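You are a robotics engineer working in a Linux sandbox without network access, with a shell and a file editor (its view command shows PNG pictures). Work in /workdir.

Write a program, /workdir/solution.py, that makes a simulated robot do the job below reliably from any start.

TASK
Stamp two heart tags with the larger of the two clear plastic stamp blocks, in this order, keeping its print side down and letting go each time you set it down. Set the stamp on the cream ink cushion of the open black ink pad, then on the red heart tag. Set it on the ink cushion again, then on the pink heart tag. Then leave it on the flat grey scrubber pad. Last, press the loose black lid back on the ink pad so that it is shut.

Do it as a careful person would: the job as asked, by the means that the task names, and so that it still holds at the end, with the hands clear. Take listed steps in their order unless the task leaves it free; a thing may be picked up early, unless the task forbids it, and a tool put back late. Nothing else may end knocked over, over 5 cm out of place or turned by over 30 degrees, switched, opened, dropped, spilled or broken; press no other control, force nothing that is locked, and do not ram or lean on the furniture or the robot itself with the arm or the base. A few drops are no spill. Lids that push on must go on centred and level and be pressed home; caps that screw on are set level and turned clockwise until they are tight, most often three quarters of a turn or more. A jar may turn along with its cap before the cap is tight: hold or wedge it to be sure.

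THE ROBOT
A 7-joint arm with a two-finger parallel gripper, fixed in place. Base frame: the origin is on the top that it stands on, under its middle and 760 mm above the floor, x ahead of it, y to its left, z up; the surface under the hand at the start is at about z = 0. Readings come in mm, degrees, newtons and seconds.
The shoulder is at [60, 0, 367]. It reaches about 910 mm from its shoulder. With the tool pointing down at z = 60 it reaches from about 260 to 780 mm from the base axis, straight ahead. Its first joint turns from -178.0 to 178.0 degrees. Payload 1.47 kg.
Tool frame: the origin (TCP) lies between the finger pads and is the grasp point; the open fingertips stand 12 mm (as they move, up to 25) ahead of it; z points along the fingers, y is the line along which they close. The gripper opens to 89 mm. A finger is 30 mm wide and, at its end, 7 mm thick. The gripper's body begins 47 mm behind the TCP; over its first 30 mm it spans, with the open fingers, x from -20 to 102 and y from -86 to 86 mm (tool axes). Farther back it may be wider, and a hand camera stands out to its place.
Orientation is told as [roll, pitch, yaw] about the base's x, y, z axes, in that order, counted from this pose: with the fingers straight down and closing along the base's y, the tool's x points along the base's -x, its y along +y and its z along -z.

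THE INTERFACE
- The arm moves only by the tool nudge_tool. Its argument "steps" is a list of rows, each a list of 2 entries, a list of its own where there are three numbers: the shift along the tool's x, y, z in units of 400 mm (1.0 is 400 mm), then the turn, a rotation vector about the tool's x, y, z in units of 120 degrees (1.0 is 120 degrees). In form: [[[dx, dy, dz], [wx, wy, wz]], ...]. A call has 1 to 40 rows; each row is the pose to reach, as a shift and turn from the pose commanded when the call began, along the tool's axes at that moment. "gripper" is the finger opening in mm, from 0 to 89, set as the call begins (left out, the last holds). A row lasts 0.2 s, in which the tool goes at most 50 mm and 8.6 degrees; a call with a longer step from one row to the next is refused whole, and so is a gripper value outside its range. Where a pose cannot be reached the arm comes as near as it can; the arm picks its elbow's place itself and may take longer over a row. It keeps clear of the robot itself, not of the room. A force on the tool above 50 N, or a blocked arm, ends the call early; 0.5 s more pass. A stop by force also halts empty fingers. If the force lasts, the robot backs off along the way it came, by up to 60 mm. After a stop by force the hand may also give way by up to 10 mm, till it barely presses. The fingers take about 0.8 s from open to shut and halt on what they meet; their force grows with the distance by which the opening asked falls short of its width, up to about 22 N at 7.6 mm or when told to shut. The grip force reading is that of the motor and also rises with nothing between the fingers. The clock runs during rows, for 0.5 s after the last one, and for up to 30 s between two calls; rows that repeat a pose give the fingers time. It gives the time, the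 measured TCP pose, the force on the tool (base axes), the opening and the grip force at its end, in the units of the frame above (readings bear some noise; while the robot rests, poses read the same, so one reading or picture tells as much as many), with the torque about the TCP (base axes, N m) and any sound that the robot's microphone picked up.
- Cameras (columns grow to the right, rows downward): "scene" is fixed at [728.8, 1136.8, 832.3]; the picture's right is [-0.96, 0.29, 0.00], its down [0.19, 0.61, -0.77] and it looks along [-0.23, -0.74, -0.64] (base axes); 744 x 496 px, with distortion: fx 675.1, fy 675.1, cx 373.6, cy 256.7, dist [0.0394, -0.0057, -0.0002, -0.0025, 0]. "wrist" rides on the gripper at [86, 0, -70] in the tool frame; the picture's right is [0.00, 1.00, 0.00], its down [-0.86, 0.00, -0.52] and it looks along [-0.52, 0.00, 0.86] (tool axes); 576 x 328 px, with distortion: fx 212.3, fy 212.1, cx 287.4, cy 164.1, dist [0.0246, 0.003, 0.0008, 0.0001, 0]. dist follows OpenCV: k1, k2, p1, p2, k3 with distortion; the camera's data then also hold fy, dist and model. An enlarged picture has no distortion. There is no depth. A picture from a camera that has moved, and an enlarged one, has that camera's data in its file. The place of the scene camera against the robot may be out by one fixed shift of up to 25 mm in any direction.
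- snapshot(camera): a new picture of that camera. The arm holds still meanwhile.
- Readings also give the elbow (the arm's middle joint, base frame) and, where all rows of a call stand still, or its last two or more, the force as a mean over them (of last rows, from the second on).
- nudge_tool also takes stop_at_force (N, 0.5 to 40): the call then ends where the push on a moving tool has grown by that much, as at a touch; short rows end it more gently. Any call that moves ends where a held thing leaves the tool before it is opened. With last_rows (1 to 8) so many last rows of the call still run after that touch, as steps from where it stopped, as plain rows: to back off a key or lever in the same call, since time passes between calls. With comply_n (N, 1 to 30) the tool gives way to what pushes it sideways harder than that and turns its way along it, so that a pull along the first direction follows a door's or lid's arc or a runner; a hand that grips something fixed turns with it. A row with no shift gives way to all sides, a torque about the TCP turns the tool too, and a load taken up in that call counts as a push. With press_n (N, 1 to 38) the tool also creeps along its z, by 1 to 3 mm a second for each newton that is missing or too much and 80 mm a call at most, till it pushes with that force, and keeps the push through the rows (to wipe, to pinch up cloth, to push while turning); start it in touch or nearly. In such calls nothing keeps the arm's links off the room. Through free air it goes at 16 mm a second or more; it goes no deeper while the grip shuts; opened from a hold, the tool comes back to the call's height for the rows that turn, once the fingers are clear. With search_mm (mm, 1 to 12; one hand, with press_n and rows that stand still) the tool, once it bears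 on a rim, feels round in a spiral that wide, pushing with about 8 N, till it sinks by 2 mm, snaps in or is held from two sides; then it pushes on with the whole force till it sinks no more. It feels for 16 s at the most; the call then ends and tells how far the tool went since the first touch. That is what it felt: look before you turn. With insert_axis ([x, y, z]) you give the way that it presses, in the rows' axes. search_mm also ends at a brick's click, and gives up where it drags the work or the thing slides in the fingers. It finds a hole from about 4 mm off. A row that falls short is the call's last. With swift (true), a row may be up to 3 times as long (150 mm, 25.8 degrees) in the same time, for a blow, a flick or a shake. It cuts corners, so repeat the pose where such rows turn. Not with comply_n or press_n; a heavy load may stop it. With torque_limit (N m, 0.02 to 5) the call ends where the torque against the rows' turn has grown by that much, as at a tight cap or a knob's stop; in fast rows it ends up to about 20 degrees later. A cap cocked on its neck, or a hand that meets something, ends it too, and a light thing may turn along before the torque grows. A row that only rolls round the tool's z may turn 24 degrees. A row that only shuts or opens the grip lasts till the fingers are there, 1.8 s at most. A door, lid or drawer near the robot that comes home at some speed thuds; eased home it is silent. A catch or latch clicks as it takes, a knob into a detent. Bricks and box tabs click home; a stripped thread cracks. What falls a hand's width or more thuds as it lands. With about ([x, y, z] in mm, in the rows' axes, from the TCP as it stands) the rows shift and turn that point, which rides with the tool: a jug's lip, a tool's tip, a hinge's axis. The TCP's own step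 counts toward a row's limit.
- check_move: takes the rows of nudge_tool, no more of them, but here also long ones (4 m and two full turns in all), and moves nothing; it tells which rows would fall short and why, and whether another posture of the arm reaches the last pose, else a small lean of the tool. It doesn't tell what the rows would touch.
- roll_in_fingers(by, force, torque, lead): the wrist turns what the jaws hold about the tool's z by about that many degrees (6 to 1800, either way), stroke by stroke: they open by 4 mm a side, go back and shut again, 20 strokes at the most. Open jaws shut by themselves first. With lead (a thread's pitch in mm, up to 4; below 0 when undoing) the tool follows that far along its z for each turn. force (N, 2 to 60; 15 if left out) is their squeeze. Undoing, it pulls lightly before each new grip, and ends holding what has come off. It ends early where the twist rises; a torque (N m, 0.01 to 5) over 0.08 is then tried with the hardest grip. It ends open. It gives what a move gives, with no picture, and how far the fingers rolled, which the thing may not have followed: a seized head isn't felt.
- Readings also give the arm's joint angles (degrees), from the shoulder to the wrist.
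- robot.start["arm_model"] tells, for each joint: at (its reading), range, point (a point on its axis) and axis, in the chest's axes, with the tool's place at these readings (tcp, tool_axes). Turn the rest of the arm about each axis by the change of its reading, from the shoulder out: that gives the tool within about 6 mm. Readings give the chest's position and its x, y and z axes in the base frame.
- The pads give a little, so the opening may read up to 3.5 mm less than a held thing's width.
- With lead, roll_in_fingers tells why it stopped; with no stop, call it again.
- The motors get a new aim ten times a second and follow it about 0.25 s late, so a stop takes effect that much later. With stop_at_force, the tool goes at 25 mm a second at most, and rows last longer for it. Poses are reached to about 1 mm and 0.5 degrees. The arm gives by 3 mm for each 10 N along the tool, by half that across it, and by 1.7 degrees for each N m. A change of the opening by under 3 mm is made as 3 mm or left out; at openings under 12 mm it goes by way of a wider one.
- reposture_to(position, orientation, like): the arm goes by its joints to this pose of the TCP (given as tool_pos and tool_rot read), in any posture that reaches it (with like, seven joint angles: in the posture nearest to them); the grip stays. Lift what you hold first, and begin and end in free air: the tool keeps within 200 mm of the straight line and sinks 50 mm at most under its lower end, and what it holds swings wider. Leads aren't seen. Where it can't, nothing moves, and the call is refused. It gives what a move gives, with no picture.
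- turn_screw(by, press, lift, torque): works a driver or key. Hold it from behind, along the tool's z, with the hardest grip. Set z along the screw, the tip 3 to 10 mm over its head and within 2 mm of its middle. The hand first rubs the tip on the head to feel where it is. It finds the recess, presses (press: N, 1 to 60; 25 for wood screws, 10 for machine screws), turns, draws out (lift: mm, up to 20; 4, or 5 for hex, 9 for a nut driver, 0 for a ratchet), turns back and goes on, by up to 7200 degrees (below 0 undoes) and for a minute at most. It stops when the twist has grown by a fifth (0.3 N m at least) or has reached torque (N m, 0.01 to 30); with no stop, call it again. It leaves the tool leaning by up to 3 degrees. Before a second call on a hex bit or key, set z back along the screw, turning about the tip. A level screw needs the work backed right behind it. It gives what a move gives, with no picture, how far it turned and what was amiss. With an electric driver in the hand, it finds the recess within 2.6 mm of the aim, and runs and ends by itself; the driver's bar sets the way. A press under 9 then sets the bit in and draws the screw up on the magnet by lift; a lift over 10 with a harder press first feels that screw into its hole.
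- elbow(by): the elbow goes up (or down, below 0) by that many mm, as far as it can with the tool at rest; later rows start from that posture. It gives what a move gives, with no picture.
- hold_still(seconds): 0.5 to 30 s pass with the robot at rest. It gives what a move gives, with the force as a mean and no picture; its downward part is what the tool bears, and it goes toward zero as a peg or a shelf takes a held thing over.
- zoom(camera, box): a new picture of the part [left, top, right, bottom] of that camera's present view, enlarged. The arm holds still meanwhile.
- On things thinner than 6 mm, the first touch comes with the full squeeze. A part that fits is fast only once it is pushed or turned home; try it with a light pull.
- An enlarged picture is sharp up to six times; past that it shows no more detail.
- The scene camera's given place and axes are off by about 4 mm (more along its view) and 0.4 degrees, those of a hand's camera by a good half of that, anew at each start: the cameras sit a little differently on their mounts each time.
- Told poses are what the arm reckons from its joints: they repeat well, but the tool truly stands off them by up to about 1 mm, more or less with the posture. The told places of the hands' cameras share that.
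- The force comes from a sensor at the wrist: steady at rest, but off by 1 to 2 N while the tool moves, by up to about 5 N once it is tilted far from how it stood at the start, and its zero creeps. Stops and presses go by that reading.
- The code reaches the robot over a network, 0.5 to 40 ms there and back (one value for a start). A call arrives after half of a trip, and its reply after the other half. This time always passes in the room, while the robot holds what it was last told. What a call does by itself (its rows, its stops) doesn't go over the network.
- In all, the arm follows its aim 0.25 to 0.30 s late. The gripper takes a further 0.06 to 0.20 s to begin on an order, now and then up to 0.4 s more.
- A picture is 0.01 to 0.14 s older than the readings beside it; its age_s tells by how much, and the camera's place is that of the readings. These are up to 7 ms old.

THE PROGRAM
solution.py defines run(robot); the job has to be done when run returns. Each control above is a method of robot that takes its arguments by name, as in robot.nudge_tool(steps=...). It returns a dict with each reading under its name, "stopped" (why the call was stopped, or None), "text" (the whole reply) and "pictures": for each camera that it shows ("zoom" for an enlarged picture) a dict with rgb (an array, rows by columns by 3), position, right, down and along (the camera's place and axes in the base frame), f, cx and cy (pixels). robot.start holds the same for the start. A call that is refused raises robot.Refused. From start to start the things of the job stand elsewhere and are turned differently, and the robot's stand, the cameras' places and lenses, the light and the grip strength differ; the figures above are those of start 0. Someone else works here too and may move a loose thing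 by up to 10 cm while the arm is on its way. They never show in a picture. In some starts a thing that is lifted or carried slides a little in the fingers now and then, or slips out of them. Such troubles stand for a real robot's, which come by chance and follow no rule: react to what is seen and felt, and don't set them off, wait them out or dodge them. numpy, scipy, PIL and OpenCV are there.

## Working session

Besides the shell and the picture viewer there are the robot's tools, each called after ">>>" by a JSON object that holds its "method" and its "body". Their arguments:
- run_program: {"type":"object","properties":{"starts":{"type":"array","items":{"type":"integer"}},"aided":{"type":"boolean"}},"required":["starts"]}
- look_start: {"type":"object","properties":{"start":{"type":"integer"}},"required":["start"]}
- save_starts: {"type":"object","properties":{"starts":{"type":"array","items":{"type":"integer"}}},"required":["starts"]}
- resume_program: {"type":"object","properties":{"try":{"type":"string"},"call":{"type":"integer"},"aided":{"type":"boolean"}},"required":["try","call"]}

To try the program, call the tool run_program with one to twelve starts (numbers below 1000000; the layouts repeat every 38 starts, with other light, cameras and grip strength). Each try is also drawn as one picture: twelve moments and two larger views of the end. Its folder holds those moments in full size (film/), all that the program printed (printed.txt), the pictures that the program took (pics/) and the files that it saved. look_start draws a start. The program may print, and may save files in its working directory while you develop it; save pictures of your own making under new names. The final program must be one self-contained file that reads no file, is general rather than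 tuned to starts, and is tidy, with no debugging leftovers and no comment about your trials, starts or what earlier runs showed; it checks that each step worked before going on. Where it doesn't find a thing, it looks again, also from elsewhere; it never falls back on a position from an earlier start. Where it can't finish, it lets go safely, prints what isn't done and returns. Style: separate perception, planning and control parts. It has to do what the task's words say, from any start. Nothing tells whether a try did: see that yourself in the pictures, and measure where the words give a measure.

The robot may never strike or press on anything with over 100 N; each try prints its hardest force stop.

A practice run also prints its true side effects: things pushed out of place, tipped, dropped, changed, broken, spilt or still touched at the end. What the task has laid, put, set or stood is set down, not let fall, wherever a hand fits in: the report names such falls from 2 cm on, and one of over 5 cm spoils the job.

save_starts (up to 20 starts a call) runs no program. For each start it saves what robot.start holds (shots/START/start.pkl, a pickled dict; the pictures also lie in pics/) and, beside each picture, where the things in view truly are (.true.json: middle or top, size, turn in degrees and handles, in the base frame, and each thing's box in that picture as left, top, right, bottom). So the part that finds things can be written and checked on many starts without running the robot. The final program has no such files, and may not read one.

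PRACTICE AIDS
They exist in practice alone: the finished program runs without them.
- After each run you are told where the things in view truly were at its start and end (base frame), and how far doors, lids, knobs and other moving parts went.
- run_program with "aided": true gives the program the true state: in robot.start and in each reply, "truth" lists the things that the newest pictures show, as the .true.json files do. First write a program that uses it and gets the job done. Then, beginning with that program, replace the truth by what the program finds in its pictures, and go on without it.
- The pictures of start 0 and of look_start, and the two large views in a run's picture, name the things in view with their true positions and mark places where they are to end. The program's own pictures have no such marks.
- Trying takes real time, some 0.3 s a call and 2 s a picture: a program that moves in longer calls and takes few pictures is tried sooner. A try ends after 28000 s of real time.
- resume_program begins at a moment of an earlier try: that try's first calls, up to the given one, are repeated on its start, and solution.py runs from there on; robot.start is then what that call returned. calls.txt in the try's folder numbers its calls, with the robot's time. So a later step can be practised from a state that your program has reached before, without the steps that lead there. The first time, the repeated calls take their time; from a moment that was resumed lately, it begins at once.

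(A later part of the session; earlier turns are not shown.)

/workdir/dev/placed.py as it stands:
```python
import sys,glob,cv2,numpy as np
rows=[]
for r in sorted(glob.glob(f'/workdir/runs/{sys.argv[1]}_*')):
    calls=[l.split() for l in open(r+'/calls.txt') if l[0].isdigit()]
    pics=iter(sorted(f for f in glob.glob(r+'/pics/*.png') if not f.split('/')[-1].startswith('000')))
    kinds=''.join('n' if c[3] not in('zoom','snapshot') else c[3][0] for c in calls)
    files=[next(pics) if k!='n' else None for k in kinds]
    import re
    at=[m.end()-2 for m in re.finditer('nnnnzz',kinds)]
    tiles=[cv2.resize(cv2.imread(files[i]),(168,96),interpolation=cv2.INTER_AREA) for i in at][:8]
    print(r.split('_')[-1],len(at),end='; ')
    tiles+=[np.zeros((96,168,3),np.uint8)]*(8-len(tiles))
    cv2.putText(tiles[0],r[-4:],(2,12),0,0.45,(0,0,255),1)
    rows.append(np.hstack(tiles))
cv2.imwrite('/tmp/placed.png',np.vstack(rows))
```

View /tmp/placed.png

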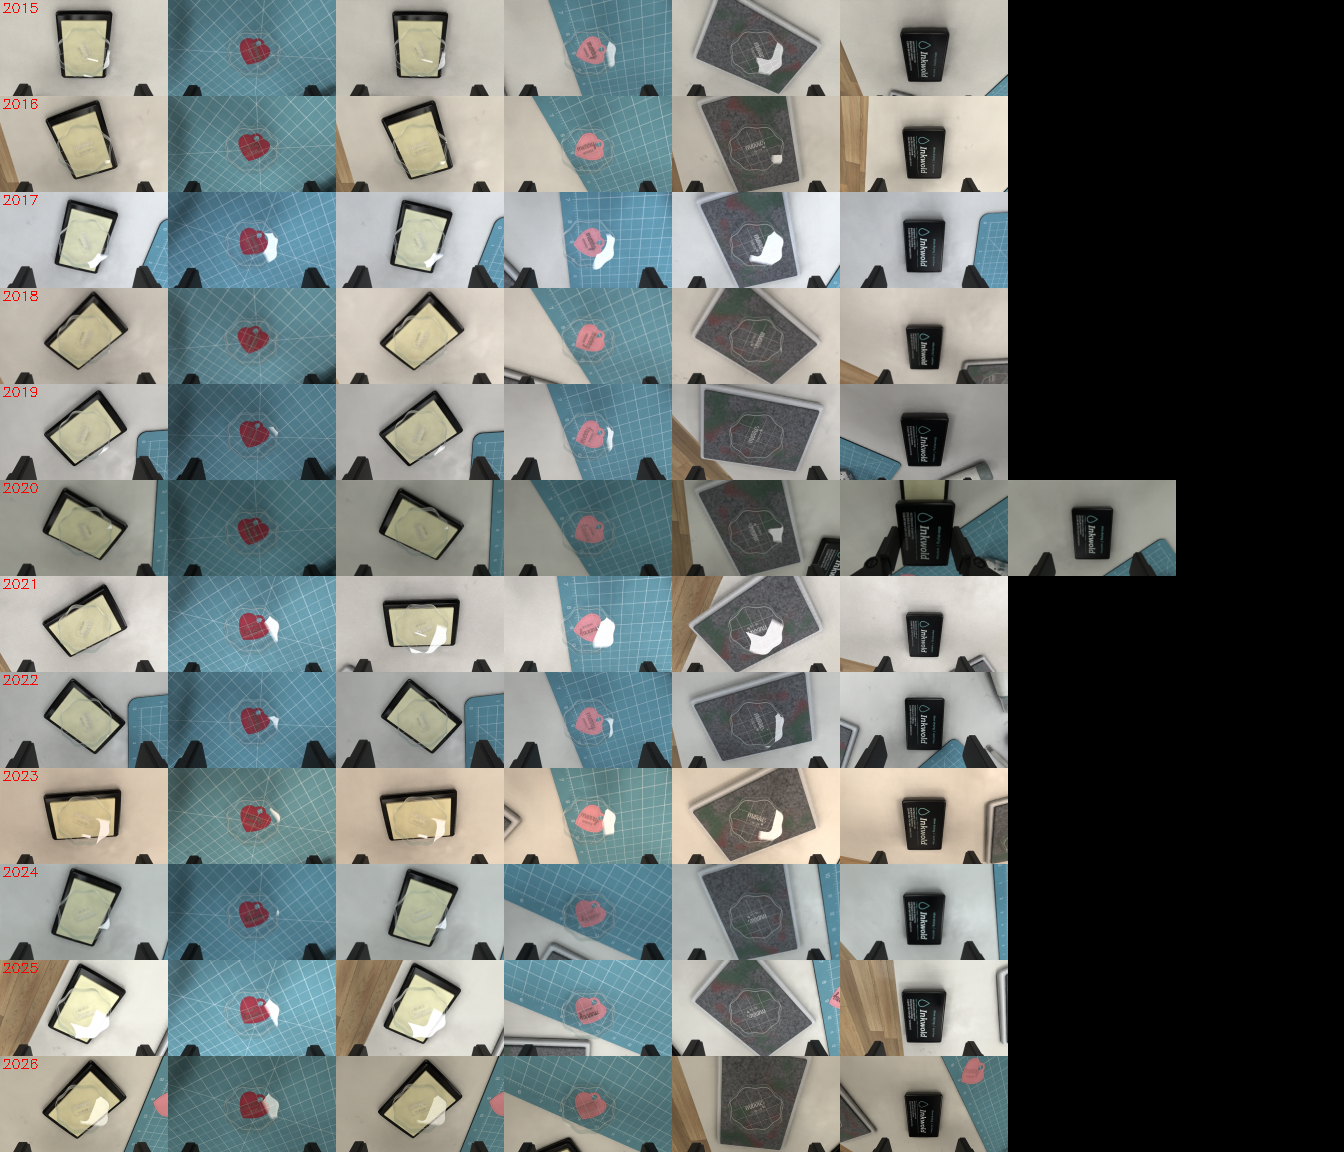

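>>> {"method": "run_program", "body": {"starts": [2027,2028,2029,2030,2032,2033,2034,2035,2036,2037,2038,2039]}}

```text
start 2027: the program ran to its end; ended at 185 s after 128 calls; force stops 0; side effects: none; picture: runs/031_start2027/film.png
truly, at the start (base frame, mm): large clear stamp middle [501.0, 88.0, 10.0], turned -70.0 degrees; watermark ink pad middle [547.0, 491.0, 7.0], turned 84.0 degrees; heart tag middle [643.0, 2.0, 3.0], turned -114.0 degrees; heart tag middle [502.0, 218.0, 3.0], turned -135.0 degrees; stamp scrubber middle [363.0, 456.0, 7.0], turned 42.0 degrees; heat tool middle [468.0, -43.0, 32.0], turned -35.0 degrees; heat tool switch middle [460.0, -3.0, 32.0], turned to -0.0 degrees (shut 0.0, open -22.0); cross-lock tweezers middle [436.0, -139.0, 10.0], turned -51.0 degrees; tweezer arm middle [419.0, -131.0, 8.0], turned to -0.0 degrees (shut 0.0, open 4.0); craft mat middle [601.0, 35.0, 2.0], turned -135.0 degrees; right powder box latch middle [641.0, 115.0, 51.0], turned to -0.0 degrees (shut 0.0, open 100.0); heat tool cord middle [328.0, -263.0, 8.0]; gift tag middle [523.0, -269.0, 3.0], turned -129.0 degrees; gift tag middle [573.0, -240.0, 3.0], turned -143.0 degrees; ink pad lid middle [255.0, 141.0, 6.0], turned -135.0 degrees; heart tag middle [693.0, -128.0, 3.0], turned -126.0 degrees
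truly, at the end (base frame, mm): large clear stamp middle [364.0, 458.0, 21.0], turned -23.0 degrees; watermark ink pad middle [550.0, 494.0, 7.0], turned 84.0 degrees; heart tag middle [502.0, 218.0, 3.0], turned -135.0 degrees; stamp scrubber middle [363.0, 456.0, 7.0], turned 42.0 degrees; ink pad lid middle [550.0, 494.0, 12.0], turned -96.0 degrees; anti-static powder brush middle [715.0, 527.0, 15.0], turned -135.0 degrees; brush cap middle [737.0, 477.0, 11.0], turned -136.0 degrees; teaspoon middle [771.0, 347.0, 7.0], turned -43.0 degrees; powder box lid middle [670.0, 203.0, 55.0], turned -108.0 degrees; powder tray middle [838.0, 393.0, 10.0], turned -49.0 degrees; embossing powder box middle [670.0, 203.0, 29.0], turned -108.0 degrees; right powder box latch middle [641.0, 115.0, 51.0], turned to -0.0 degrees (shut 0.0, open 100.0); scrap paper middle [951.0, 492.0, 0.0], its own corners [[931.0, 580.0, 0.0], [861.0, 502.0, 0.0], [971.0, 403.0, 0.0], [1041.0, 481.0, 0.0]], 100% lying open; piece of twine middle [925.0, 656.0, 1.0]
truly, parts that move: heat tool switch turns from 0 (shut) to -22 (open) degrees: -0 at the start, -0 to -0 on the way, -0 at the end; tweezer arm turns from 0 (shut) to 4 (open) degrees: -0 at the start, -0 to -0 on the way, -0 at the end; right powder box latch turns from 0 (shut) to 100 (open) degrees: -0 at the start, -0 to -0 on the way, -0 at the end; left powder box latch turns from 0 (shut) to 100 (open) degrees: -0 at the start, -0 to -0 on the way, -0 at the end; wire stand turns from 0 (shut) to 62 (open) degrees: -0 at the start, -0 to -0 on the way, -0 at the end
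done: find the things
done: set the stamp on the ink cushion
done: set the stamp on the red heart tag
done: set the stamp on the ink cushion
done: set the stamp on the pink heart tag
done: set the stamp on the scrubber pad
done: shut the ink pad

start 2028: the program ran to its end; ended at 179 s after 131 calls; force stops 0; side effects: none; picture: runs/031_start2028/film.png
truly, at the start (base frame, mm): large clear stamp middle [568.0, 144.0, 10.0], turned 142.0 degrees; watermark ink pad middle [526.0, 478.0, 7.0], turned 110.0 degrees; heart tag middle [678.0, 38.0, 3.0], turned -114.0 degrees; heart tag middle [538.0, 254.0, 3.0], turned -135.0 degrees; stamp scrubber middle [329.0, 354.0, 7.0], turned 105.0 degrees; ink pad lid middle [290.0, 177.0, 6.0], turned -135.0 degrees
truly, at the end (base frame, mm): large clear stamp middle [330.0, 356.0, 21.0], turned 178.0 degrees; watermark ink pad middle [526.0, 480.0, 7.0], turned 110.0 degrees; heart tag middle [678.0, 38.0, 3.0], turned -114.0 degrees; heart tag middle [538.0, 254.0, 3.0], turned -135.0 degrees; stamp scrubber middle [329.0, 354.0, 7.0], turned 105.0 degrees; ink pad lid middle [526.0, 480.0, 12.0], turned -70.0 degrees; anti-static powder brush middle [750.0, 562.0, 15.0], turned -135.0 degrees; left powder box latch middle [735.0, 326.0, 51.0], turned to -0.0 degrees (shut 0.0, open 100.0); brush cap middle [773.0, 513.0, 11.0], turned -136.0 degrees; powder box lid middle [706.0, 238.0, 55.0], turned -108.0 degrees; embossing powder box middle [706.0, 238.0, 29.0], turned -108.0 degrees; teaspoon middle [806.0, 382.0, 7.0], turned -43.0 degrees; right powder box latch middle [676.0, 150.0, 51.0], turned to -0.0 degrees (shut 0.0, open 100.0); powder tray middle [873.0, 428.0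, 10.0], turned -49.0 degrees; craft mat middle [636.0, 71.0, 2.0], turned -135.0 degrees
truly, parts that move: heat tool switch turns from 0 (shut) to -22 (open) degrees: -0 at the start, -0 to -0 on the way, -0 at the end; wire stand turns from 0 (shut) to 62 (open) degrees: -0 at the start, -0 to -0 on the way, -0 at the end; right powder box latch turns from 0 (shut) to 100 (open) degrees: -0 at the start, -0 to -0 on the way, -0 at the end; tweezer arm turns from 0 (shut) to 4 (open) degrees: -0 at the start, -0 to -0 on the way, -0 at the end; left powder box latch turns from 0 (shut) to 100 (open) degrees: -0 at the start, -0 to -0 on the way, -0 at the end
done: find the things
done: set the stamp on the ink cushion
done: set the stamp on the red heart tag
done: set the stamp on the ink cushion
done: set the stamp on the pink heart tag
done: set the stamp on the scrubber pad
done: shut the ink pad

start 2029: the program ran to its end; ended at 166 s after 123 calls; force stops 0; side effects: none; picture: runs/031_start2029/film.png
truly, at the start (base frame, mm): large clear stamp middle [609.0, 72.0, 10.0], turned 85.0 degrees; watermark ink pad middle [520.0, 388.0, 7.0], turned -99.0 degrees; heart tag middle [678.0, 38.0, 3.0], turned -114.0 degrees; heart tag middle [538.0, 254.0, 3.0], turned -135.0 degrees; stamp scrubber middle [308.0, 364.0, 7.0], turned 91.0 degrees; ink pad lid middle [290.0, 177.0, 6.0], turned -135.0 degrees; heat tool switch middle [496.0, 32.0, 32.0], turned to -0.0 degrees (shut 0.0, open -22.0); heat tool middle [504.0, -8.0, 32.0], turned -35.0 degrees; powder box lid middle [706.0, 238.0, 55.0], turned -108.0 degrees; right powder box latch middle [676.0, 150.0, 51.0], turned to -0.0 degrees (shut 0.0, open 100.0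); embossing powder box middle [706.0, 238.0, 29.0], turned -108.0 degrees; left powder box latch middle [735.0, 326.0, 51.0], turned to -0.0 degrees (shut 0.0, open 100.0)
truly, at the end (base frame, mm): large clear stamp middle [310.0, 365.0, 21.0], turned 133.0 degrees; watermark ink pad middle [520.0, 389.0, 7.0], turned -99.0 degrees; heart tag middle [678.0, 38.0, 3.0], turned -114.0 degrees; heart tag middle [538.0, 253.0, 3.0], turned -135.0 degrees; stamp scrubber middle [308.0, 364.0, 7.0], turned 91.0 degrees; ink pad lid middle [520.0, 389.0, 12.0], turned -99.0 degrees; left powder box latch middle [735.0, 326.0, 51.0], turned to -0.0 degrees (shut 0.0, open 100.0); powder box lid middle [706.0, 238.0, 55.0], turned -108.0 degrees; embossing powder box middle [706.0, 238.0, 29.0], turned -108.0 degrees; right powder box latch middle [676.0, 150.0, 51.0], turned to -0.0 degrees (shut 0.0, open 100.0); teaspoon middle [806.0, 382.0, 7.0], turned -43.0 degrees; craft mat middle [636.0, 71.0, 2.0], turned -135.0 degrees; heat tool switch middle [496.0, 32.0, 32.0], turned to -0.0 degrees (shut 0.0, open -22.0); heat tool middle [504.0, -8.0, 32.0], turned -35.0 degrees
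truly, parts that move: heat tool switch turns from 0 (shut) to -22 (open) degrees: -0 at the start, -0 to -0 on the way, -0 at the end; right powder box latch turns from 0 (shut) to 100 (open) degrees: -0 at the start, -0 to -0 on the way, -0 at the end; left powder box latch turns from 0 (shut) to 100 (open) degrees: -0 at the start, -0 to -0 on the way, -0 at the end; wire stand turns from 0 (shut) to 62 (open) degrees: -0 at the start, -0 to -0 on the way, -0 at the end; tweezer arm turns from 0 (shut) to 4 (open) degrees: -0 at the start, -0 to -0 on the way, -0 at the end
done: find the things
done: set the stamp on the ink cushion
done: set the stamp on the red heart tag
done: set the stamp on the ink cushion
done: set the stamp on the pink heart tag
done: set the stamp on the scrubber pad
done: shut the ink pad

start 2030: the program ran to its end; ended at 172 s after 129 calls; force stops 0; side effects: none; picture: runs/031_start2030/film.png
truly, at the start (base frame, mm): large clear stamp middle [518.0, 96.0, 10.0], turned 23.0 degrees; watermark ink pad middle [407.0, 350.0, 7.0], turned -110.0 degrees; heart tag middle [643.0, 2.0, 3.0], turned -114.0 degrees; heart tag middle [502.0, 218.0, 3.0], turned -135.0 degrees; stamp scrubber middle [185.0, 243.0, 7.0], turned -160.0 degrees; heat tool middle [468.0, -43.0, 32.0], turned -35.0 degrees; wire stand middle [522.0, -81.0, 13.0], turned to -0.0 degrees (shut 0.0, open 62.0); heat tool switch middle [460.0, -3.0, 32.0], turned to -0.0 degrees (shut 0.0, open -22.0); cross-lock tweezers middle [436.0, -139.0, 10.0], turned -51.0 degrees; tweezer arm middle [419.0, -131.0, 8.0], turned to -0.0 degrees (shut 0.0, open 4.0); craft mat middle [601.0, 35.0, 2.0], turned -135.0 degrees; gift tag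 middle [573.0, -240.0, 3.0], turned -143.0 degrees; heart tag middle [693.0, -128.0, 3.0], turned -126.0 degrees; gift tag middle [523.0, -269.0, 3.0], turned -129.0 degrees; right powder box latch middle [641.0, 115.0, 51.0], turned to -0.0 degrees (shut 0.0, open 100.0); joy stamp middle [658.0, -304.0, 12.0], turned -130.0 degrees
truly, at the end (base frame, mm): large clear stamp middle [184.0, 244.0, 21.0], turned 73.0 degrees; watermark ink pad middle [408.0, 352.0, 7.0], turned -110.0 degrees; heart tag middle [643.0, 2.0, 3.0], turned -114.0 degrees; heart tag middle [502.0, 218.0, 3.0], turned -135.0 degrees; stamp scrubber middle [185.0, 243.0, 7.0], turned -160.0 degrees; ink pad lid middle [408.0, 352.0, 12.0], turned -110.0 degrees; left powder box latch middle [699.0, 291.0, 51.0], turned to -0.0 degrees (shut 0.0, open 100.0); powder box lid middle [670.0, 203.0, 55.0], turned -108.0 degrees; embossing powder box middle [670.0, 203.0, 29.0], turned -108.0 degrees; right powder box latch middle [641.0, 115.0, 51.0], turned to -0.0 degrees (shut 0.0, open 100.0); heat tool switch middle [460.0, -3.0, 32.0], turned to -0.0 degrees (shut 0.0, open -22.0); brush cap middle [737.0, 477.0, 11.0], turned -136.0 degrees; anti-static powder brush middle [715.0, 527.0, 15.0], turned -135.0 degrees; craft mat middle [601.0, 35.0, 2.0], turned -135.0 degrees; teaspoon middle [771.0, 347.0, 7.0], turned -43.0 degrees; heat tool middle [468.0, -43.0, 32.0], turned -35.0 degrees
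truly, parts that move: wire stand turns from 0 (shut) to 62 (open) degrees: -0 at the start, -0 to -0 on the way, -0 at the end; heat tool switch turns from 0 (shut) to -22 (open) degrees: -0 at the start, -0 to -0 on the way, -0 at the end; tweezer arm turns from 0 (shut) to 4 (open) degrees: -0 at the start, -0 to -0 on the way, -0 at the end; right powder box latch turns from 0 (shut) to 100 (open) degrees: -0 at the start, -0 to -0 on the way, -0 at the end; left powder box latch turns from 0 (shut) to 100 (open) degrees: -0 at the start, -0 to -0 on the way, -0 at the end
done: find the things
done: set the stamp on the ink cushion
done: set the stamp on the red heart tag
done: set the stamp on the ink cushion
done: set the stamp on the pink heart tag
done: set the stamp on the scrubber pad
done: shut the ink pad

start 2032: the program ran to its end; ended at 247 s after 197 calls; force stops 0; side effects: none; picture: runs/031_start2032/film.png
truly, at the start (base frame, mm): large clear stamp middle [598.0, 105.0, 10.0], turned -43.0 degrees; watermark ink pad middle [572.0, 442.0, 7.0], turned -147.0 degrees; heart tag middle [678.0, 38.0, 3.0], turned -114.0 degrees; heart tag middle [538.0, 253.0, 3.0], turned -135.0 degrees; stamp scrubber middle [372.0, 355.0, 7.0], turned 155.0 degrees; heat tool middle [504.0, -8.0, 32.0], turned -35.0 degrees; heat tool switch middle [496.0, 32.0, 32.0], turned to -0.0 degrees (shut 0.0, open -22.0); wire stand middle [557.0, -46.0, 13.0], turned to -0.0 degrees (shut 0.0, open 62.0); cross-lock tweezers middle [471.0, -104.0, 10.0], turned -51.0 degrees; tweezer arm middle [454.0, -96.0, 8.0], turned to -0.0 degrees (shut 0.0, open 4.0); craft mat middle [636.0, 71.0, 2.0], turned -135.0 degrees; right powder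 box latch middle [676.0, 150.0, 51.0], turned to -0.0 degrees (shut 0.0, open 100.0); gift tag middle [608.0, -205.0, 3.0], turned -143.0 degrees; gift tag middle [559.0, -233.0, 3.0], turned -129.0 degrees; heart tag middle [729.0, -93.0, 3.0], turned -126.0 degrees; heat tool cord middle [364.0, -227.0, 8.0]
truly, at the end (base frame, mm): large clear stamp middle [373.0, 355.0, 21.0], turned -94.0 degrees; watermark ink pad middle [571.0, 443.0, 7.0], turned -146.0 degrees; heart tag middle [678.0, 37.0, 3.0], turned -115.0 degrees; heart tag middle [538.0, 254.0, 3.0], turned -135.0 degrees; stamp scrubber middle [372.0, 355.0, 7.0], turned 155.0 degrees; ink pad lid middle [571.0, 443.0, 12.0], turned -146.0 degrees; left powder box latch middle [735.0, 326.0, 51.0], turned to -0.0 degrees (shut 0.0, open 100.0); anti-static powder brush middle [750.0, 562.0, 15.0], turned -135.0 degrees; powder box lid middle [706.0, 238.0, 55.0], turned -108.0 degrees; embossing powder box middle [706.0, 238.0, 29.0], turned -108.0 degrees; teaspoon middle [806.0, 382.0, 7.0], turned -43.0 degrees; right powder box latch middle [676.0, 150.0, 51.0], turned to -0.0 degrees (shut 0.0, open 100.0); powder tray middle [873.0, 428.0, 10.0], turned -49.0 degrees; craft mat middle [636.0, 71.0, 2.0], turned -135.0 degrees; heat tool switch middle [496.0, 32.0, 32.0], turned to -0.0 degrees (shut 0.0, open -22.0); scrap paper middle [986.0, 527.0, 0.0], its own corners [[967.0, 615.0, 0.0], [896.0, 537.0, 0.0], [1006.0, 438.0, 0.0], [1077.0, 516.0, 0.0]], 100% lying open
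truly, parts that move: heat tool switch turns from 0 (shut) to -22 (open) degrees: -0 at the start, -0 to -0 on the way, -0 at the end; wire stand turns from 0 (shut) to 62 (open) degrees: -0 at the start, -0 to -0 on the way, -0 at the end; tweezer arm turns from 0 (shut) to 4 (open) degrees: -0 at the start, -0 to -0 on the way, -0 at the end; right powder box latch turns from 0 (shut) to 100 (open) degrees: -0 at the start, -0 to -0 on the way, -0 at the end; left powder box latch turns from 0 (shut) to 100 (open) degrees: -0 at the start, -0 to -0 on the way, -0 at the end
done: find the things
  attempt 1: the large clear stamp has been moved
done: set the stamp on the ink cushion
done: set the stamp on the red heart tag
  attempt 1: the move was stopped: stopped in row 5: the held thing left the tool; the commanded pose is now the measured one
done: set the stamp on the ink cushion
done: set the stamp on the pink heart tag
  attempt 1: the move was stopped: stopped in row 4: the held thing left the tool; the commanded pose is now the measured one
done: set the stamp on the scrubber pad
  attempt 1: the move was stopped: stopped in row 5: the held thing left the tool; the commanded pose is now the measured one
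done: shut the ink pad

start 2033: the program ran to its end; ended at 177 s after 149 calls; force stops 0; side effects: none; picture: runs/031_start2033/film.png
truly, at the start (base frame, mm): large clear stamp middle [438.0, 146.0, 10.0], turned -84.0 degrees; watermark ink pad middle [503.0, 328.0, 7.0], turned -153.0 degrees; heart tag middle [643.0, 2.0, 3.0], turned -114.0 degrees; heart tag middle [502.0, 218.0, 3.0], turned -135.0 degrees; stamp scrubber middle [457.0, 474.0, 7.0], turned -130.0 degrees; heat tool middle [468.0, -43.0, 32.0], turned -35.0 degrees; heat tool switch middle [460.0, -3.0, 32.0], turned to -0.0 degrees (shut 0.0, open -22.0); wire stand middle [522.0, -81.0, 13.0], turned to -0.0 degrees (shut 0.0, open 62.0); craft mat middle [601.0, 35.0, 2.0], turned -135.0 degrees; right powder box latch middle [641.0, 115.0, 51.0], turned to -0.0 degrees (shut 0.0, open 100.0); cross-lock tweezers middle [436.0, -140.0, 10.0], turned -51.0 degrees; tweezer arm middle [419.0, -132.0, 8.0], turned to -0.0 degrees (shut 0.0, open 4.0); heart tag middle [693.0, -128.0, 3.0], turned -126.0 degrees; gift tag middle [573.0, -240.0, 3.0], turned -143.0 degrees; gift tag middle [523.0, -269.0, 3.0], turned -129.0 degrees; powder box lid middle [670.0, 203.0, 55.0], turned -108.0 degrees
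truly, at the end (base frame, mm): large clear stamp middle [458.0, 476.0, 21.0], turned -47.0 degrees; watermark ink pad middle [503.0, 328.0, 7.0], turned -153.0 degrees; heart tag middle [503.0, 217.0, 3.0], turned -135.0 degrees; stamp scrubber middle [457.0, 474.0, 7.0], turned -130.0 degrees; ink pad lid middle [503.0, 328.0, 12.0], turned -153.0 degrees; left powder box latch middle [699.0, 291.0, 51.0], turned to -0.0 degrees (shut 0.0, open 100.0); powder box lid middle [670.0, 203.0, 55.0], turned -108.0 degrees; embossing powder box middle [670.0, 203.0, 29.0], turned -108.0 degrees; right powder box latch middle [641.0, 115.0, 51.0], turned to -0.0 degrees (shut 0.0, open 100.0); brush cap middle [737.0, 477.0, 11.0], turned -136.0 degrees; teaspoon middle [771.0, 346.0, 7.0], turned -43.0 degrees; anti-static powder brush middle [715.0, 526.0, 15.0], turned -135.0 degrees; craft mat middle [601.0, 35.0, 2.0], turned -135.0 degrees; heat tool switch middle [460.0, -3.0, 32.0], turned to -0.0 degrees (shut 0.0, open -22.0); powder tray middle [838.0, 392.0, 10.0], turned -49.0 degrees; heat tool middle [468.0, -43.0, 32.0], turned -35.0 degrees
truly, parts that move: heat tool switch turns from 0 (shut) to -22 (open) degrees: -0 at the start, -0 to -0 on the way, -0 at the end; wire stand turns from 0 (shut) to 62 (open) degrees: -0 at the start, -0 to -0 on the way, -0 at the end; right powder box latch turns from 0 (shut) to 100 (open) degrees: -0 at the start, -0 to -0 on the way, -0 at the end; tweezer arm turns from 0 (shut) to 4 (open) degrees: -0 at the start, -0 to -0 on the way, -0 at the end; left powder box latch turns from 0 (shut) to 100 (open) degrees: -0 at the start, -0 to -0 on the way, -0 at the end
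done: find the things
done: set the stamp on the ink cushion
done: set the stamp on the red heart tag
done: set the stamp on the ink cushion
done: set the stamp on the pink heart tag
done: set the stamp on the scrubber pad
done: shut the ink pad

start 2034: the program ran to its end; ended at 178 s after 144 calls; force stops 0; side effects: none; picture: runs/031_start2034/film.png
truly, at the start (base frame, mm): large clear stamp middle [443.0, 145.0, 10.0], turned 159.0 degrees; watermark ink pad middle [515.0, 460.0, 7.0], turned -138.0 degrees; heart tag middle [643.0, 2.0, 3.0], turned -114.0 degrees; heart tag middle [502.0, 218.0, 3.0], turned -135.0 degrees; stamp scrubber middle [293.0, 304.0, 7.0], turned -75.0 degrees; ink pad lid middle [255.0, 141.0, 6.0], turned -135.0 degrees
truly, at the end (base frame, mm): large clear stamp middle [294.0, 306.0, 21.0], turned -165.0 degrees; watermark ink pad middle [517.0, 460.0, 7.0], turned -138.0 degrees; heart tag middle [643.0, 2.0, 3.0], turned -114.0 degrees; heart tag middle [502.0, 218.0, 3.0], turned -135.0 degrees; stamp scrubber middle [293.0, 304.0, 7.0], turned -75.0 degrees; ink pad lid middle [517.0, 460.0, 12.0], turned -138.0 degrees; left powder box latch middle [699.0, 291.0, 51.0], turned to -0.0 degrees (shut 0.0, open 100.0); powder box lid middle [670.0, 203.0, 55.0], turned -108.0 degrees; embossing powder box middle [670.0, 203.0, 29.0], turned -108.0 degrees; teaspoon middle [771.0, 347.0, 7.0], turned -43.0 degrees; right powder box latch middle [641.0, 115.0, 51.0], turned to -0.0 degrees (shut 0.0, open 100.0)
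truly, parts that move: heat tool switch turns from 0 (shut) to -22 (open) degrees: -0 at the start, -0 to -0 on the way, -0 at the end; right powder box latch turns from 0 (shut) to 100 (open) degrees: -0 at the start, -0 to -0 on the way, -0 at the end; wire stand turns from 0 (shut) to 62 (open) degrees: -0 at the start, -0 to -0 on the way, -0 at the end; tweezer arm turns from 0 (shut) to 4 (open) degrees: -0 at the start, -0 to -0 on the way, -0 at the end; left powder box latch turns from 0 (shut) to 100 (open) degrees: -0 at the start, -0 to -0 on the way, -0 at the end
done: find the things
done: set the stamp on the ink cushion
done: set the stamp on the red heart tag
done: set the stamp on the ink cushion
done: set the stamp on the pink heart tag
done: set the stamp on the scrubber pad
done: shut the ink pad

start 2035: the program ran to its end; ended at 171 s after 128 calls; force stops 0; side effects: none; picture: runs/031_start2035/film.png
truly, at the start (base frame, mm): large clear stamp middle [593.0, 93.0, 10.0], turned 9.0 degrees; watermark ink pad middle [384.0, 368.0, 7.0], turned 93.0 degrees; heart tag middle [678.0, 38.0, 3.0], turned -114.0 degrees; heart tag middle [538.0, 254.0, 3.0], turned -135.0 degrees; stamp scrubber middle [481.0, 525.0, 7.0], turned 60.0 degrees; ink pad lid middle [290.0, 177.0, 6.0], turned -135.0 degrees
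truly, at the end (base frame, mm): large clear stamp middle [481.0, 527.0, 21.0], turned 42.0 degrees; watermark ink pad middle [383.0, 369.0, 7.0], turned 93.0 degrees; heart tag middle [678.0, 38.0, 3.0], turned -114.0 degrees; heart tag middle [538.0, 254.0, 3.0], turned -135.0 degrees; stamp scrubber middle [481.0, 525.0, 7.0], turned 60.0 degrees; ink pad lid middle [383.0, 369.0, 12.0], turned -87.0 degrees; powder box lid middle [706.0, 238.0, 55.0], turned -108.0 degrees; embossing powder box middle [706.0, 238.0, 29.0], turned -108.0 degrees; heat tool switch middle [496.0, 32.0, 32.0], turned to -0.0 degrees (shut 0.0, open -22.0); right powder box latch middle [676.0, 150.0, 51.0], turned to -0.0 degrees (shut 0.0, open 100.0); heat tool middle [504.0, -8.0, 32.0], turned -35.0 degrees; craft mat middle [636.0, 71.0, 2.0], turned -135.0 degrees
truly, parts that move: heat tool switch turns from 0 (shut) to -22 (open) degrees: -0 at the start, -0 to -0 on the way, -0 at the end; wire stand turns from 0 (shut) to 62 (open) degrees: -0 at the start, -0 to -0 on the way, -0 at the end; right powder box latch turns from 0 (shut) to 100 (open) degrees: -0 at the start, -0 to -0 on the way, -0 at the end; tweezer arm turns from 0 (shut) to 4 (open) degrees: -0 at the start, -0 to -0 on the way, -0 at the end; left powder box latch turns from 0 (shut) to 100 (open) degrees: -0 at the start, -0 to -0 on the way, -0 at the end
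done: find the things
done: set the stamp on the ink cushion
done: set the stamp on the red heart tag
done: set the stamp on the ink cushion
done: set the stamp on the pink heart tag
done: set the stamp on the scrubber pad
done: shut the ink pad

start 2036: the program ran to its end; ended at 183 s after 147 calls; force stops 0; side effects: none; picture: runs/031_start2036/film.png
truly, at the start (base frame, mm): large clear stamp middle [521.0, 168.0, 10.0], turned 167.0 degrees; watermark ink pad middle [432.0, 506.0, 7.0], turned 6.0 degrees; heart tag middle [678.0, 38.0, 3.0], turned -114.0 degrees; heart tag middle [538.0, 254.0, 3.0], turned -135.0 degrees; stamp scrubber middle [332.0, 380.0, 7.0], turned -47.0 degrees; heat tool middle [504.0, -8.0, 32.0], turned -35.0 degrees; cross-lock tweezers middle [471.0, -104.0, 10.0], turned -51.0 degrees; tweezer arm middle [454.0, -96.0, 8.0], turned to -0.0 degrees (shut 0.0, open 4.0); heat tool switch middle [496.0, 32.0, 32.0], turned to -0.0 degrees (shut 0.0, open -22.0); wire stand middle [557.0, -46.0, 13.0], turned to -0.0 degrees (shut 0.0, open 62.0); heat tool cord middle [364.0, -227.0, 8.0]; gift tag middle [559.0, -233.0, 3.0], turned -129.0 degrees; gift tag middle [608.0, -205.0, 3.0], turned -143.0 degrees; craft mat middle [636.0, 71.0, 2.0], turned -135.0 degrees; heart tag middle [729.0, -93.0, 3.0], turned -126.0 degrees; right powder box latch middle [676.0, 150.0, 51.0], turned to -0.0 degrees (shut 0.0, open 100.0)
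truly, at the end (base frame, mm): large clear stamp middle [334.0, 383.0, 21.0], turned -158.0 degrees; watermark ink pad middle [432.0, 505.0, 7.0], turned 6.0 degrees; heart tag middle [678.0, 38.0, 3.0], turned -114.0 degrees; heart tag middle [538.0, 254.0, 3.0], turned -135.0 degrees; stamp scrubber middle [332.0, 380.0, 7.0], turned -47.0 degrees; ink pad lid middle [432.0, 505.0, 12.0], turned -175.0 degrees; powder box lid middle [706.0, 238.0, 55.0], turned -108.0 degrees; embossing powder box middle [706.0, 238.0, 29.0], turned -108.0 degrees; right powder box latch middle [676.0, 150.0, 51.0], turned to -0.0 degrees (shut 0.0, open 100.0)
truly, parts that move: tweezer arm turns from 0 (shut) to 4 (open) degrees: -0 at the start, -0 to -0 on the way, -0 at the end; heat tool switch turns from 0 (shut) to -22 (open) degrees: -0 at the start, -0 to -0 on the way, -0 at the end; wire stand turns from 0 (shut) to 62 (open) degrees: -0 at the start, -0 to -0 on the way, -0 at the end; right powder box latch turns from 0 (shut) to 100 (open) degrees: -0 at the start, -0 to -0 on the way, -0 at the end; left powder box latch turns from 0 (shut) to 100 (open) degrees: -0 at the start, -0 to -0 on the way, -0 at the end
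done: find the things
done: set the stamp on the ink cushion
done: set the stamp on the red heart tag
done: set the stamp on the ink cushion
done: set the stamp on the pink heart tag
done: set the stamp on the scrubber pad
done: shut the ink pad

start 2037: the program ran to its end; ended at 197 s after 169 calls; force stops 0; side effects: none; picture: runs/031_start2037/film.png
truly, at the start (base frame, mm): large clear stamp middle [488.0, 133.0, 10.0], turned -142.0 degrees; watermark ink pad middle [475.0, 448.0, 7.0], turned 29.0 degrees; heart tag middle [643.0, 2.0, 3.0], turned -114.0 degrees; heart tag middle [502.0, 218.0, 3.0], turned -135.0 degrees; stamp scrubber middle [374.0, 302.0, 7.0], turned 39.0 degrees; heat tool middle [468.0, -43.0, 32.0], turned -35.0 degrees; heat tool switch middle [460.0, -3.0, 32.0], turned to -0.0 degrees (shut 0.0, open -22.0); wire stand middle [522.0, -81.0, 13.0], turned to -0.0 degrees (shut 0.0, open 62.0); cross-lock tweezers middle [436.0, -139.0, 10.0], turned -51.0 degrees; tweezer arm middle [419.0, -131.0, 8.0], turned to -0.0 degrees (shut 0.0, open 4.0); craft mat middle [601.0, 35.0, 2.0], turned -135.0 degrees; right powder box latch middle [641.0, 115.0, 51.0], turned to -0.0 degrees (shut 0.0, open 100.0); gift tag middle [573.0, -240.0, 3.0], turned -143.0 degrees; gift tag middle [523.0, -269.0, 3.0], turned -129.0 degrees; heart tag middle [693.0, -128.0, 3.0], turned -126.0 degrees; heat tool cord middle [328.0, -263.0, 8.0]
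truly, at the end (base frame, mm): large clear stamp middle [376.0, 303.0, 21.0], turned -144.0 degrees; watermark ink pad middle [476.0, 448.0, 7.0], turned 29.0 degrees; heart tag middle [643.0, 2.0, 3.0], turned -114.0 degrees; heart tag middle [502.0, 218.0, 3.0], turned -135.0 degrees; stamp scrubber middle [374.0, 302.0, 7.0], turned 39.0 degrees; ink pad lid middle [476.0, 448.0, 12.0], turned -151.0 degrees; anti-static powder brush middle [715.0, 527.0, 15.0], turned -135.0 degrees; left powder box latch middle [699.0, 291.0, 51.0], turned to -0.0 degrees (shut 0.0, open 100.0); brush cap middle [737.0, 477.0, 11.0], turned -136.0 degrees; powder box lid middle [670.0, 203.0, 55.0], turned -108.0 degrees; embossing powder box middle [670.0, 203.0, 29.0], turned -108.0 degrees; teaspoon middle [771.0, 347.0, 7.0], turned -43.0 degrees; right powder box latch middle [641.0, 115.0, 51.0], turned to -0.0 degrees (shut 0.0, open 100.0); powder tray middle [838.0, 393.0, 10.0], turned -49.0 degrees
truly, parts that move: heat tool switch turns from 0 (shut) to -22 (open) degrees: -0 at the start, -0 to -0 on the way, -0 at the end; wire stand turns from 0 (shut) to 62 (open) degrees: -0 at the start, -0 to -0 on the way, -0 at the end; tweezer arm turns from 0 (shut) to 4 (open) degrees: -0 at the start, -0 to -0 on the way, -0 at the end; right powder box latch turns from 0 (shut) to 100 (open) degrees: -0 at the start, -0 to -0 on the way, -0 at the end; left powder box latch turns from 0 (shut) to 100 (open) degrees: -0 at the start, -0 to -0 on the way, -0 at the end
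done: find the things
  attempt 1: the large clear stamp has been moved
done: set the stamp on the ink cushion
done: set the stamp on the red heart tag
done: set the stamp on the ink cushion
done: set the stamp on the pink heart tag
done: set the stamp on the scrubber pad
done: shut the ink pad

start 2038: the program ran to its end; ended at 172 s after 126 calls; force stops 0; side effects: none; picture: runs/031_start2038/film.png
truly, at the start (base frame, mm): large clear stamp middle [590.0, 49.0, 10.0], turned -137.0 degrees; watermark ink pad middle [341.0, 457.0, 7.0], turned 30.0 degrees; heart tag middle [678.0, 38.0, 3.0], turned -114.0 degrees; heart tag middle [538.0, 254.0, 3.0], turned -135.0 degrees; stamp scrubber middle [549.0, 451.0, 7.0], turned 99.0 degrees; heat tool switch middle [496.0, 32.0, 32.0], turned to -0.0 degrees (shut 0.0, open -22.0); heat tool middle [504.0, -8.0, 32.0], turned -35.0 degrees; right powder box latch middle [676.0, 150.0, 51.0], turned to -0.0 degrees (shut 0.0, open 100.0); ink pad lid middle [290.0, 177.0, 6.0], turned -135.0 degrees; craft mat middle [636.0, 71.0, 2.0], turned -135.0 degrees; wire stand middle [557.0, -46.0, 13.0], turned to -0.0 degrees (shut 0.0, open 62.0); powder box lid middle [706.0, 238.0, 55.0], turned -108.0 degrees; cross-lock tweezers middle [471.0, -104.0, 10.0], turned -51.0 degrees; tweezer arm middle [454.0, -96.0, 8.0], turned to -0.0 degrees (shut 0.0, open 4.0); embossing powder box middle [706.0, 238.0, 29.0], turned -108.0 degrees; left powder box latch middle [735.0, 326.0, 51.0], turned to -0.0 degrees (shut 0.0, open 100.0)
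truly, at the end (base frame, mm): large clear stamp middle [550.0, 453.0, 21.0], turned -100.0 degrees; watermark ink pad middle [341.0, 458.0, 7.0], turned 30.0 degrees; heart tag middle [678.0, 38.0, 3.0], turned -114.0 degrees; heart tag middle [538.0, 254.0, 3.0], turned -135.0 degrees; stamp scrubber middle [549.0, 451.0, 7.0], turned 99.0 degrees; ink pad lid middle [341.0, 458.0, 12.0], turned -150.0 degrees; left powder box latch middle [735.0, 326.0, 51.0], turned to -0.0 degrees (shut 0.0, open 100.0); powder box lid middle [706.0, 238.0, 55.0], turned -108.0 degrees; anti-static powder brush middle [750.0, 562.0, 15.0], turned -135.0 degrees; embossing powder box middle [706.0, 238.0, 29.0], turned -108.0 degrees
truly, parts that move: heat tool switch turns from 0 (shut) to -22 (open) degrees: -0 at the start, -0 to -0 on the way, -0 at the end; right powder box latch turns from 0 (shut) to 100 (open) degrees: -0 at the start, -0 to -0 on the way, -0 at the end; wire stand turns from 0 (shut) to 62 (open) degrees: -0 at the start, -0 to -0 on the way, -0 at the end; tweezer arm turns from 0 (shut) to 4 (open) degrees: -0 at the start, -0 to -0 on the way, -0 at the end; left powder box latch turns from 0 (shut) to 100 (open) degrees: -0 at the start, -0 to -0 on the way, -0 at the end
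done: find the things
done: set the stamp on the ink cushion
done: set the stamp on the red heart tag
done: set the stamp on the ink cushion
done: set the stamp on the pink heart tag
done: set the stamp on the scrubber pad
done: shut the ink pad

start 2039: the program ran to its end; ended at 176 s after 129 calls; force stops 0; side effects: none; picture: runs/031_start2039/film.png
truly, at the start (base frame, mm): large clear stamp middle [550.0, 96.0, 10.0], turned 35.0 degrees; watermark ink pad middle [482.0, 494.0, 7.0], turned 38.0 degrees; heart tag middle [643.0, 2.0, 3.0], turned -114.0 degrees; heart tag middle [502.0, 218.0, 3.0], turned -135.0 degrees; stamp scrubber middle [346.0, 337.0, 7.0], turned -113.0 degrees; ink pad lid middle [255.0, 141.0, 6.0], turned -135.0 degrees; heat tool switch middle [460.0, -3.0, 32.0], turned to -0.0 degrees (shut 0.0, open -22.0); powder box lid middle [670.0, 203.0, 55.0], turned -108.0 degrees; right powder box latch middle [641.0, 115.0, 51.0], turned to -0.0 degrees (shut 0.0, open 100.0); heat tool middle [468.0, -43.0, 32.0], turned -35.0 degrees; embossing powder box middle [670.0, 203.0, 29.0], turned -108.0 degrees; left powder box latch middle [699.0, 291.0, 51.0], turned to -0.0 degrees (shut 0.0, open 100.0); craft mat middle [601.0, 35.0, 2.0], turned -135.0 degrees; wire stand middle [522.0, -81.0, 13.0], turned to -0.0 degrees (shut 0.0, open 62.0); cross-lock tweezers middle [436.0, -140.0, 10.0], turned -51.0 degrees; tweezer arm middle [419.0, -132.0, 8.0], turned to -0.0 degrees (shut 0.0, open 4.0)
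truly, at the end (base frame, mm): large clear stamp middle [349.0, 338.0, 21.0], turned 73.0 degrees; watermark ink pad middle [482.0, 495.0, 7.0], turned 38.0 degrees; heart tag middle [643.0, 2.0, 3.0], turned -114.0 degrees; heart tag middle [502.0, 218.0, 3.0], turned -135.0 degrees; stamp scrubber middle [346.0, 337.0, 7.0], turned -113.0 degrees; ink pad lid middle [482.0, 495.0, 12.0], turned -143.0 degrees; left powder box latch middle [699.0, 291.0, 51.0], turned to -0.0 degrees (shut 0.0, open 100.0); powder box lid middle [670.0, 203.0, 55.0], turned -108.0 degrees; embossing powder box middle [670.0, 203.0, 29.0], turned -108.0 degrees; right powder box latch middle [641.0, 115.0, 51.0], turned to -0.0 degrees (shut 0.0, open 100.0)
truly, parts that move: heat tool switch turns from 0 (shut) to -22 (open) degrees: -0 at the start, -0 to -0 on the way, -0 at the end; right powder box latch turns from 0 (shut) to 100 (open) degrees: -0 at the start, -0 to -0 on the way, -0 at the end; left powder box latch turns from 0 (shut) to 100 (open) degrees: -0 at the start, -0 to -0 on the way, -0 at the end; wire stand turns from 0 (shut) to 62 (open) degrees: -0 at the start, -0 to -0 on the way, -0 at the end; tweezer arm turns from 0 (shut) to 4 (open) degrees: -0 at the start, -0 to -0 on the way, -0 at the end
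done: find the things
done: set the stamp on the ink cushion
done: set the stamp on the red heart tag
done: set the stamp on the ink cushion
done: set the stamp on the pink heart tag
done: set the stamp on the scrubber pad
done: shut the ink pad
```

```bash
cd /workdir && python3 dev/placed.py 031; echo; md5sum solution.py /tmp/final_v6.py; grep -c "left the tool" runs/03[01]_*/printed.txt | grep -v ':0'; grep -c "been moved" runs/03[01]_*/printed.txt | grep -v ':0'; grep -h "attempt\|stopped (" runs/03[01]_*/printed.txt | cut -c1-45 | sort | uniq -c; python3 -c "
import cv2; a=cv2.imread('/tmp/placed.png'); cv2.imwrite('/tmp/placed.png',a[:,:1176])"
```

```text
start2027 6; start2028 6; start2029 6; start2030 6; start2032 7; start2033 6; start2034 6; start2035 6; start2036 6; start2037 6; start2038 6; start2039 6; 
983ea6360181bbef0379ff58f4221f43  solution.py
983ea6360181bbef0379ff58f4221f43  /tmp/final_v6.py
runs/030_start2021/printed.txt:1
runs/031_start2032/printed.txt:3
runs/030_start2016/printed.txt:1
runs/030_start2019/printed.txt:1
runs/031_start2032/printed.txt:1
runs/031_start2037/printed.txt:1
      4   attempt 1: the large clear stamp has been m
      4   attempt 1: the move was stopped: stopped in
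```

View /tmp/placed.png

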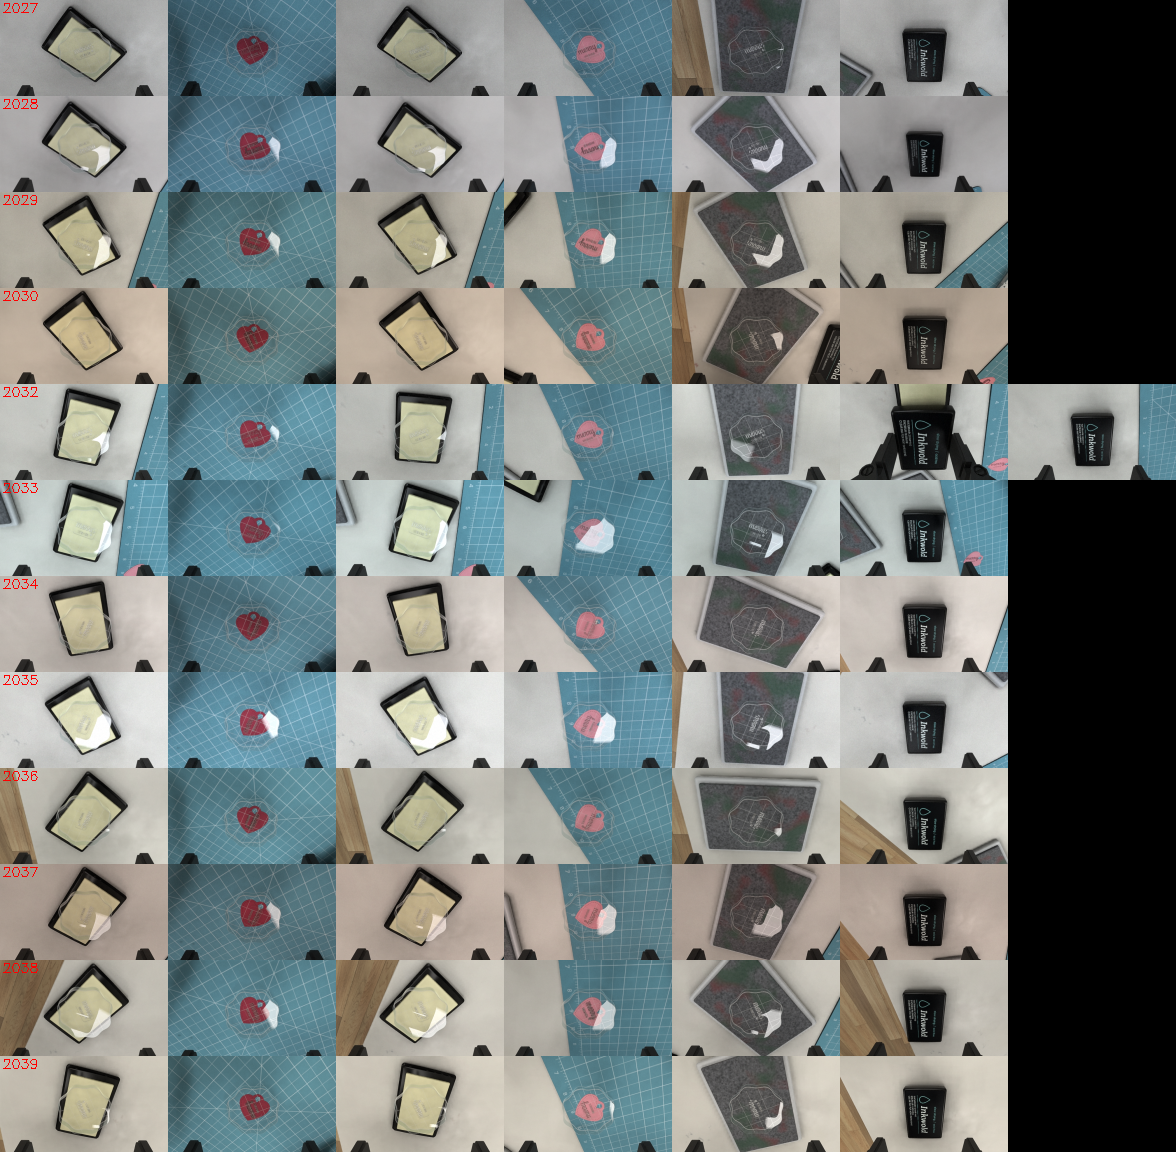

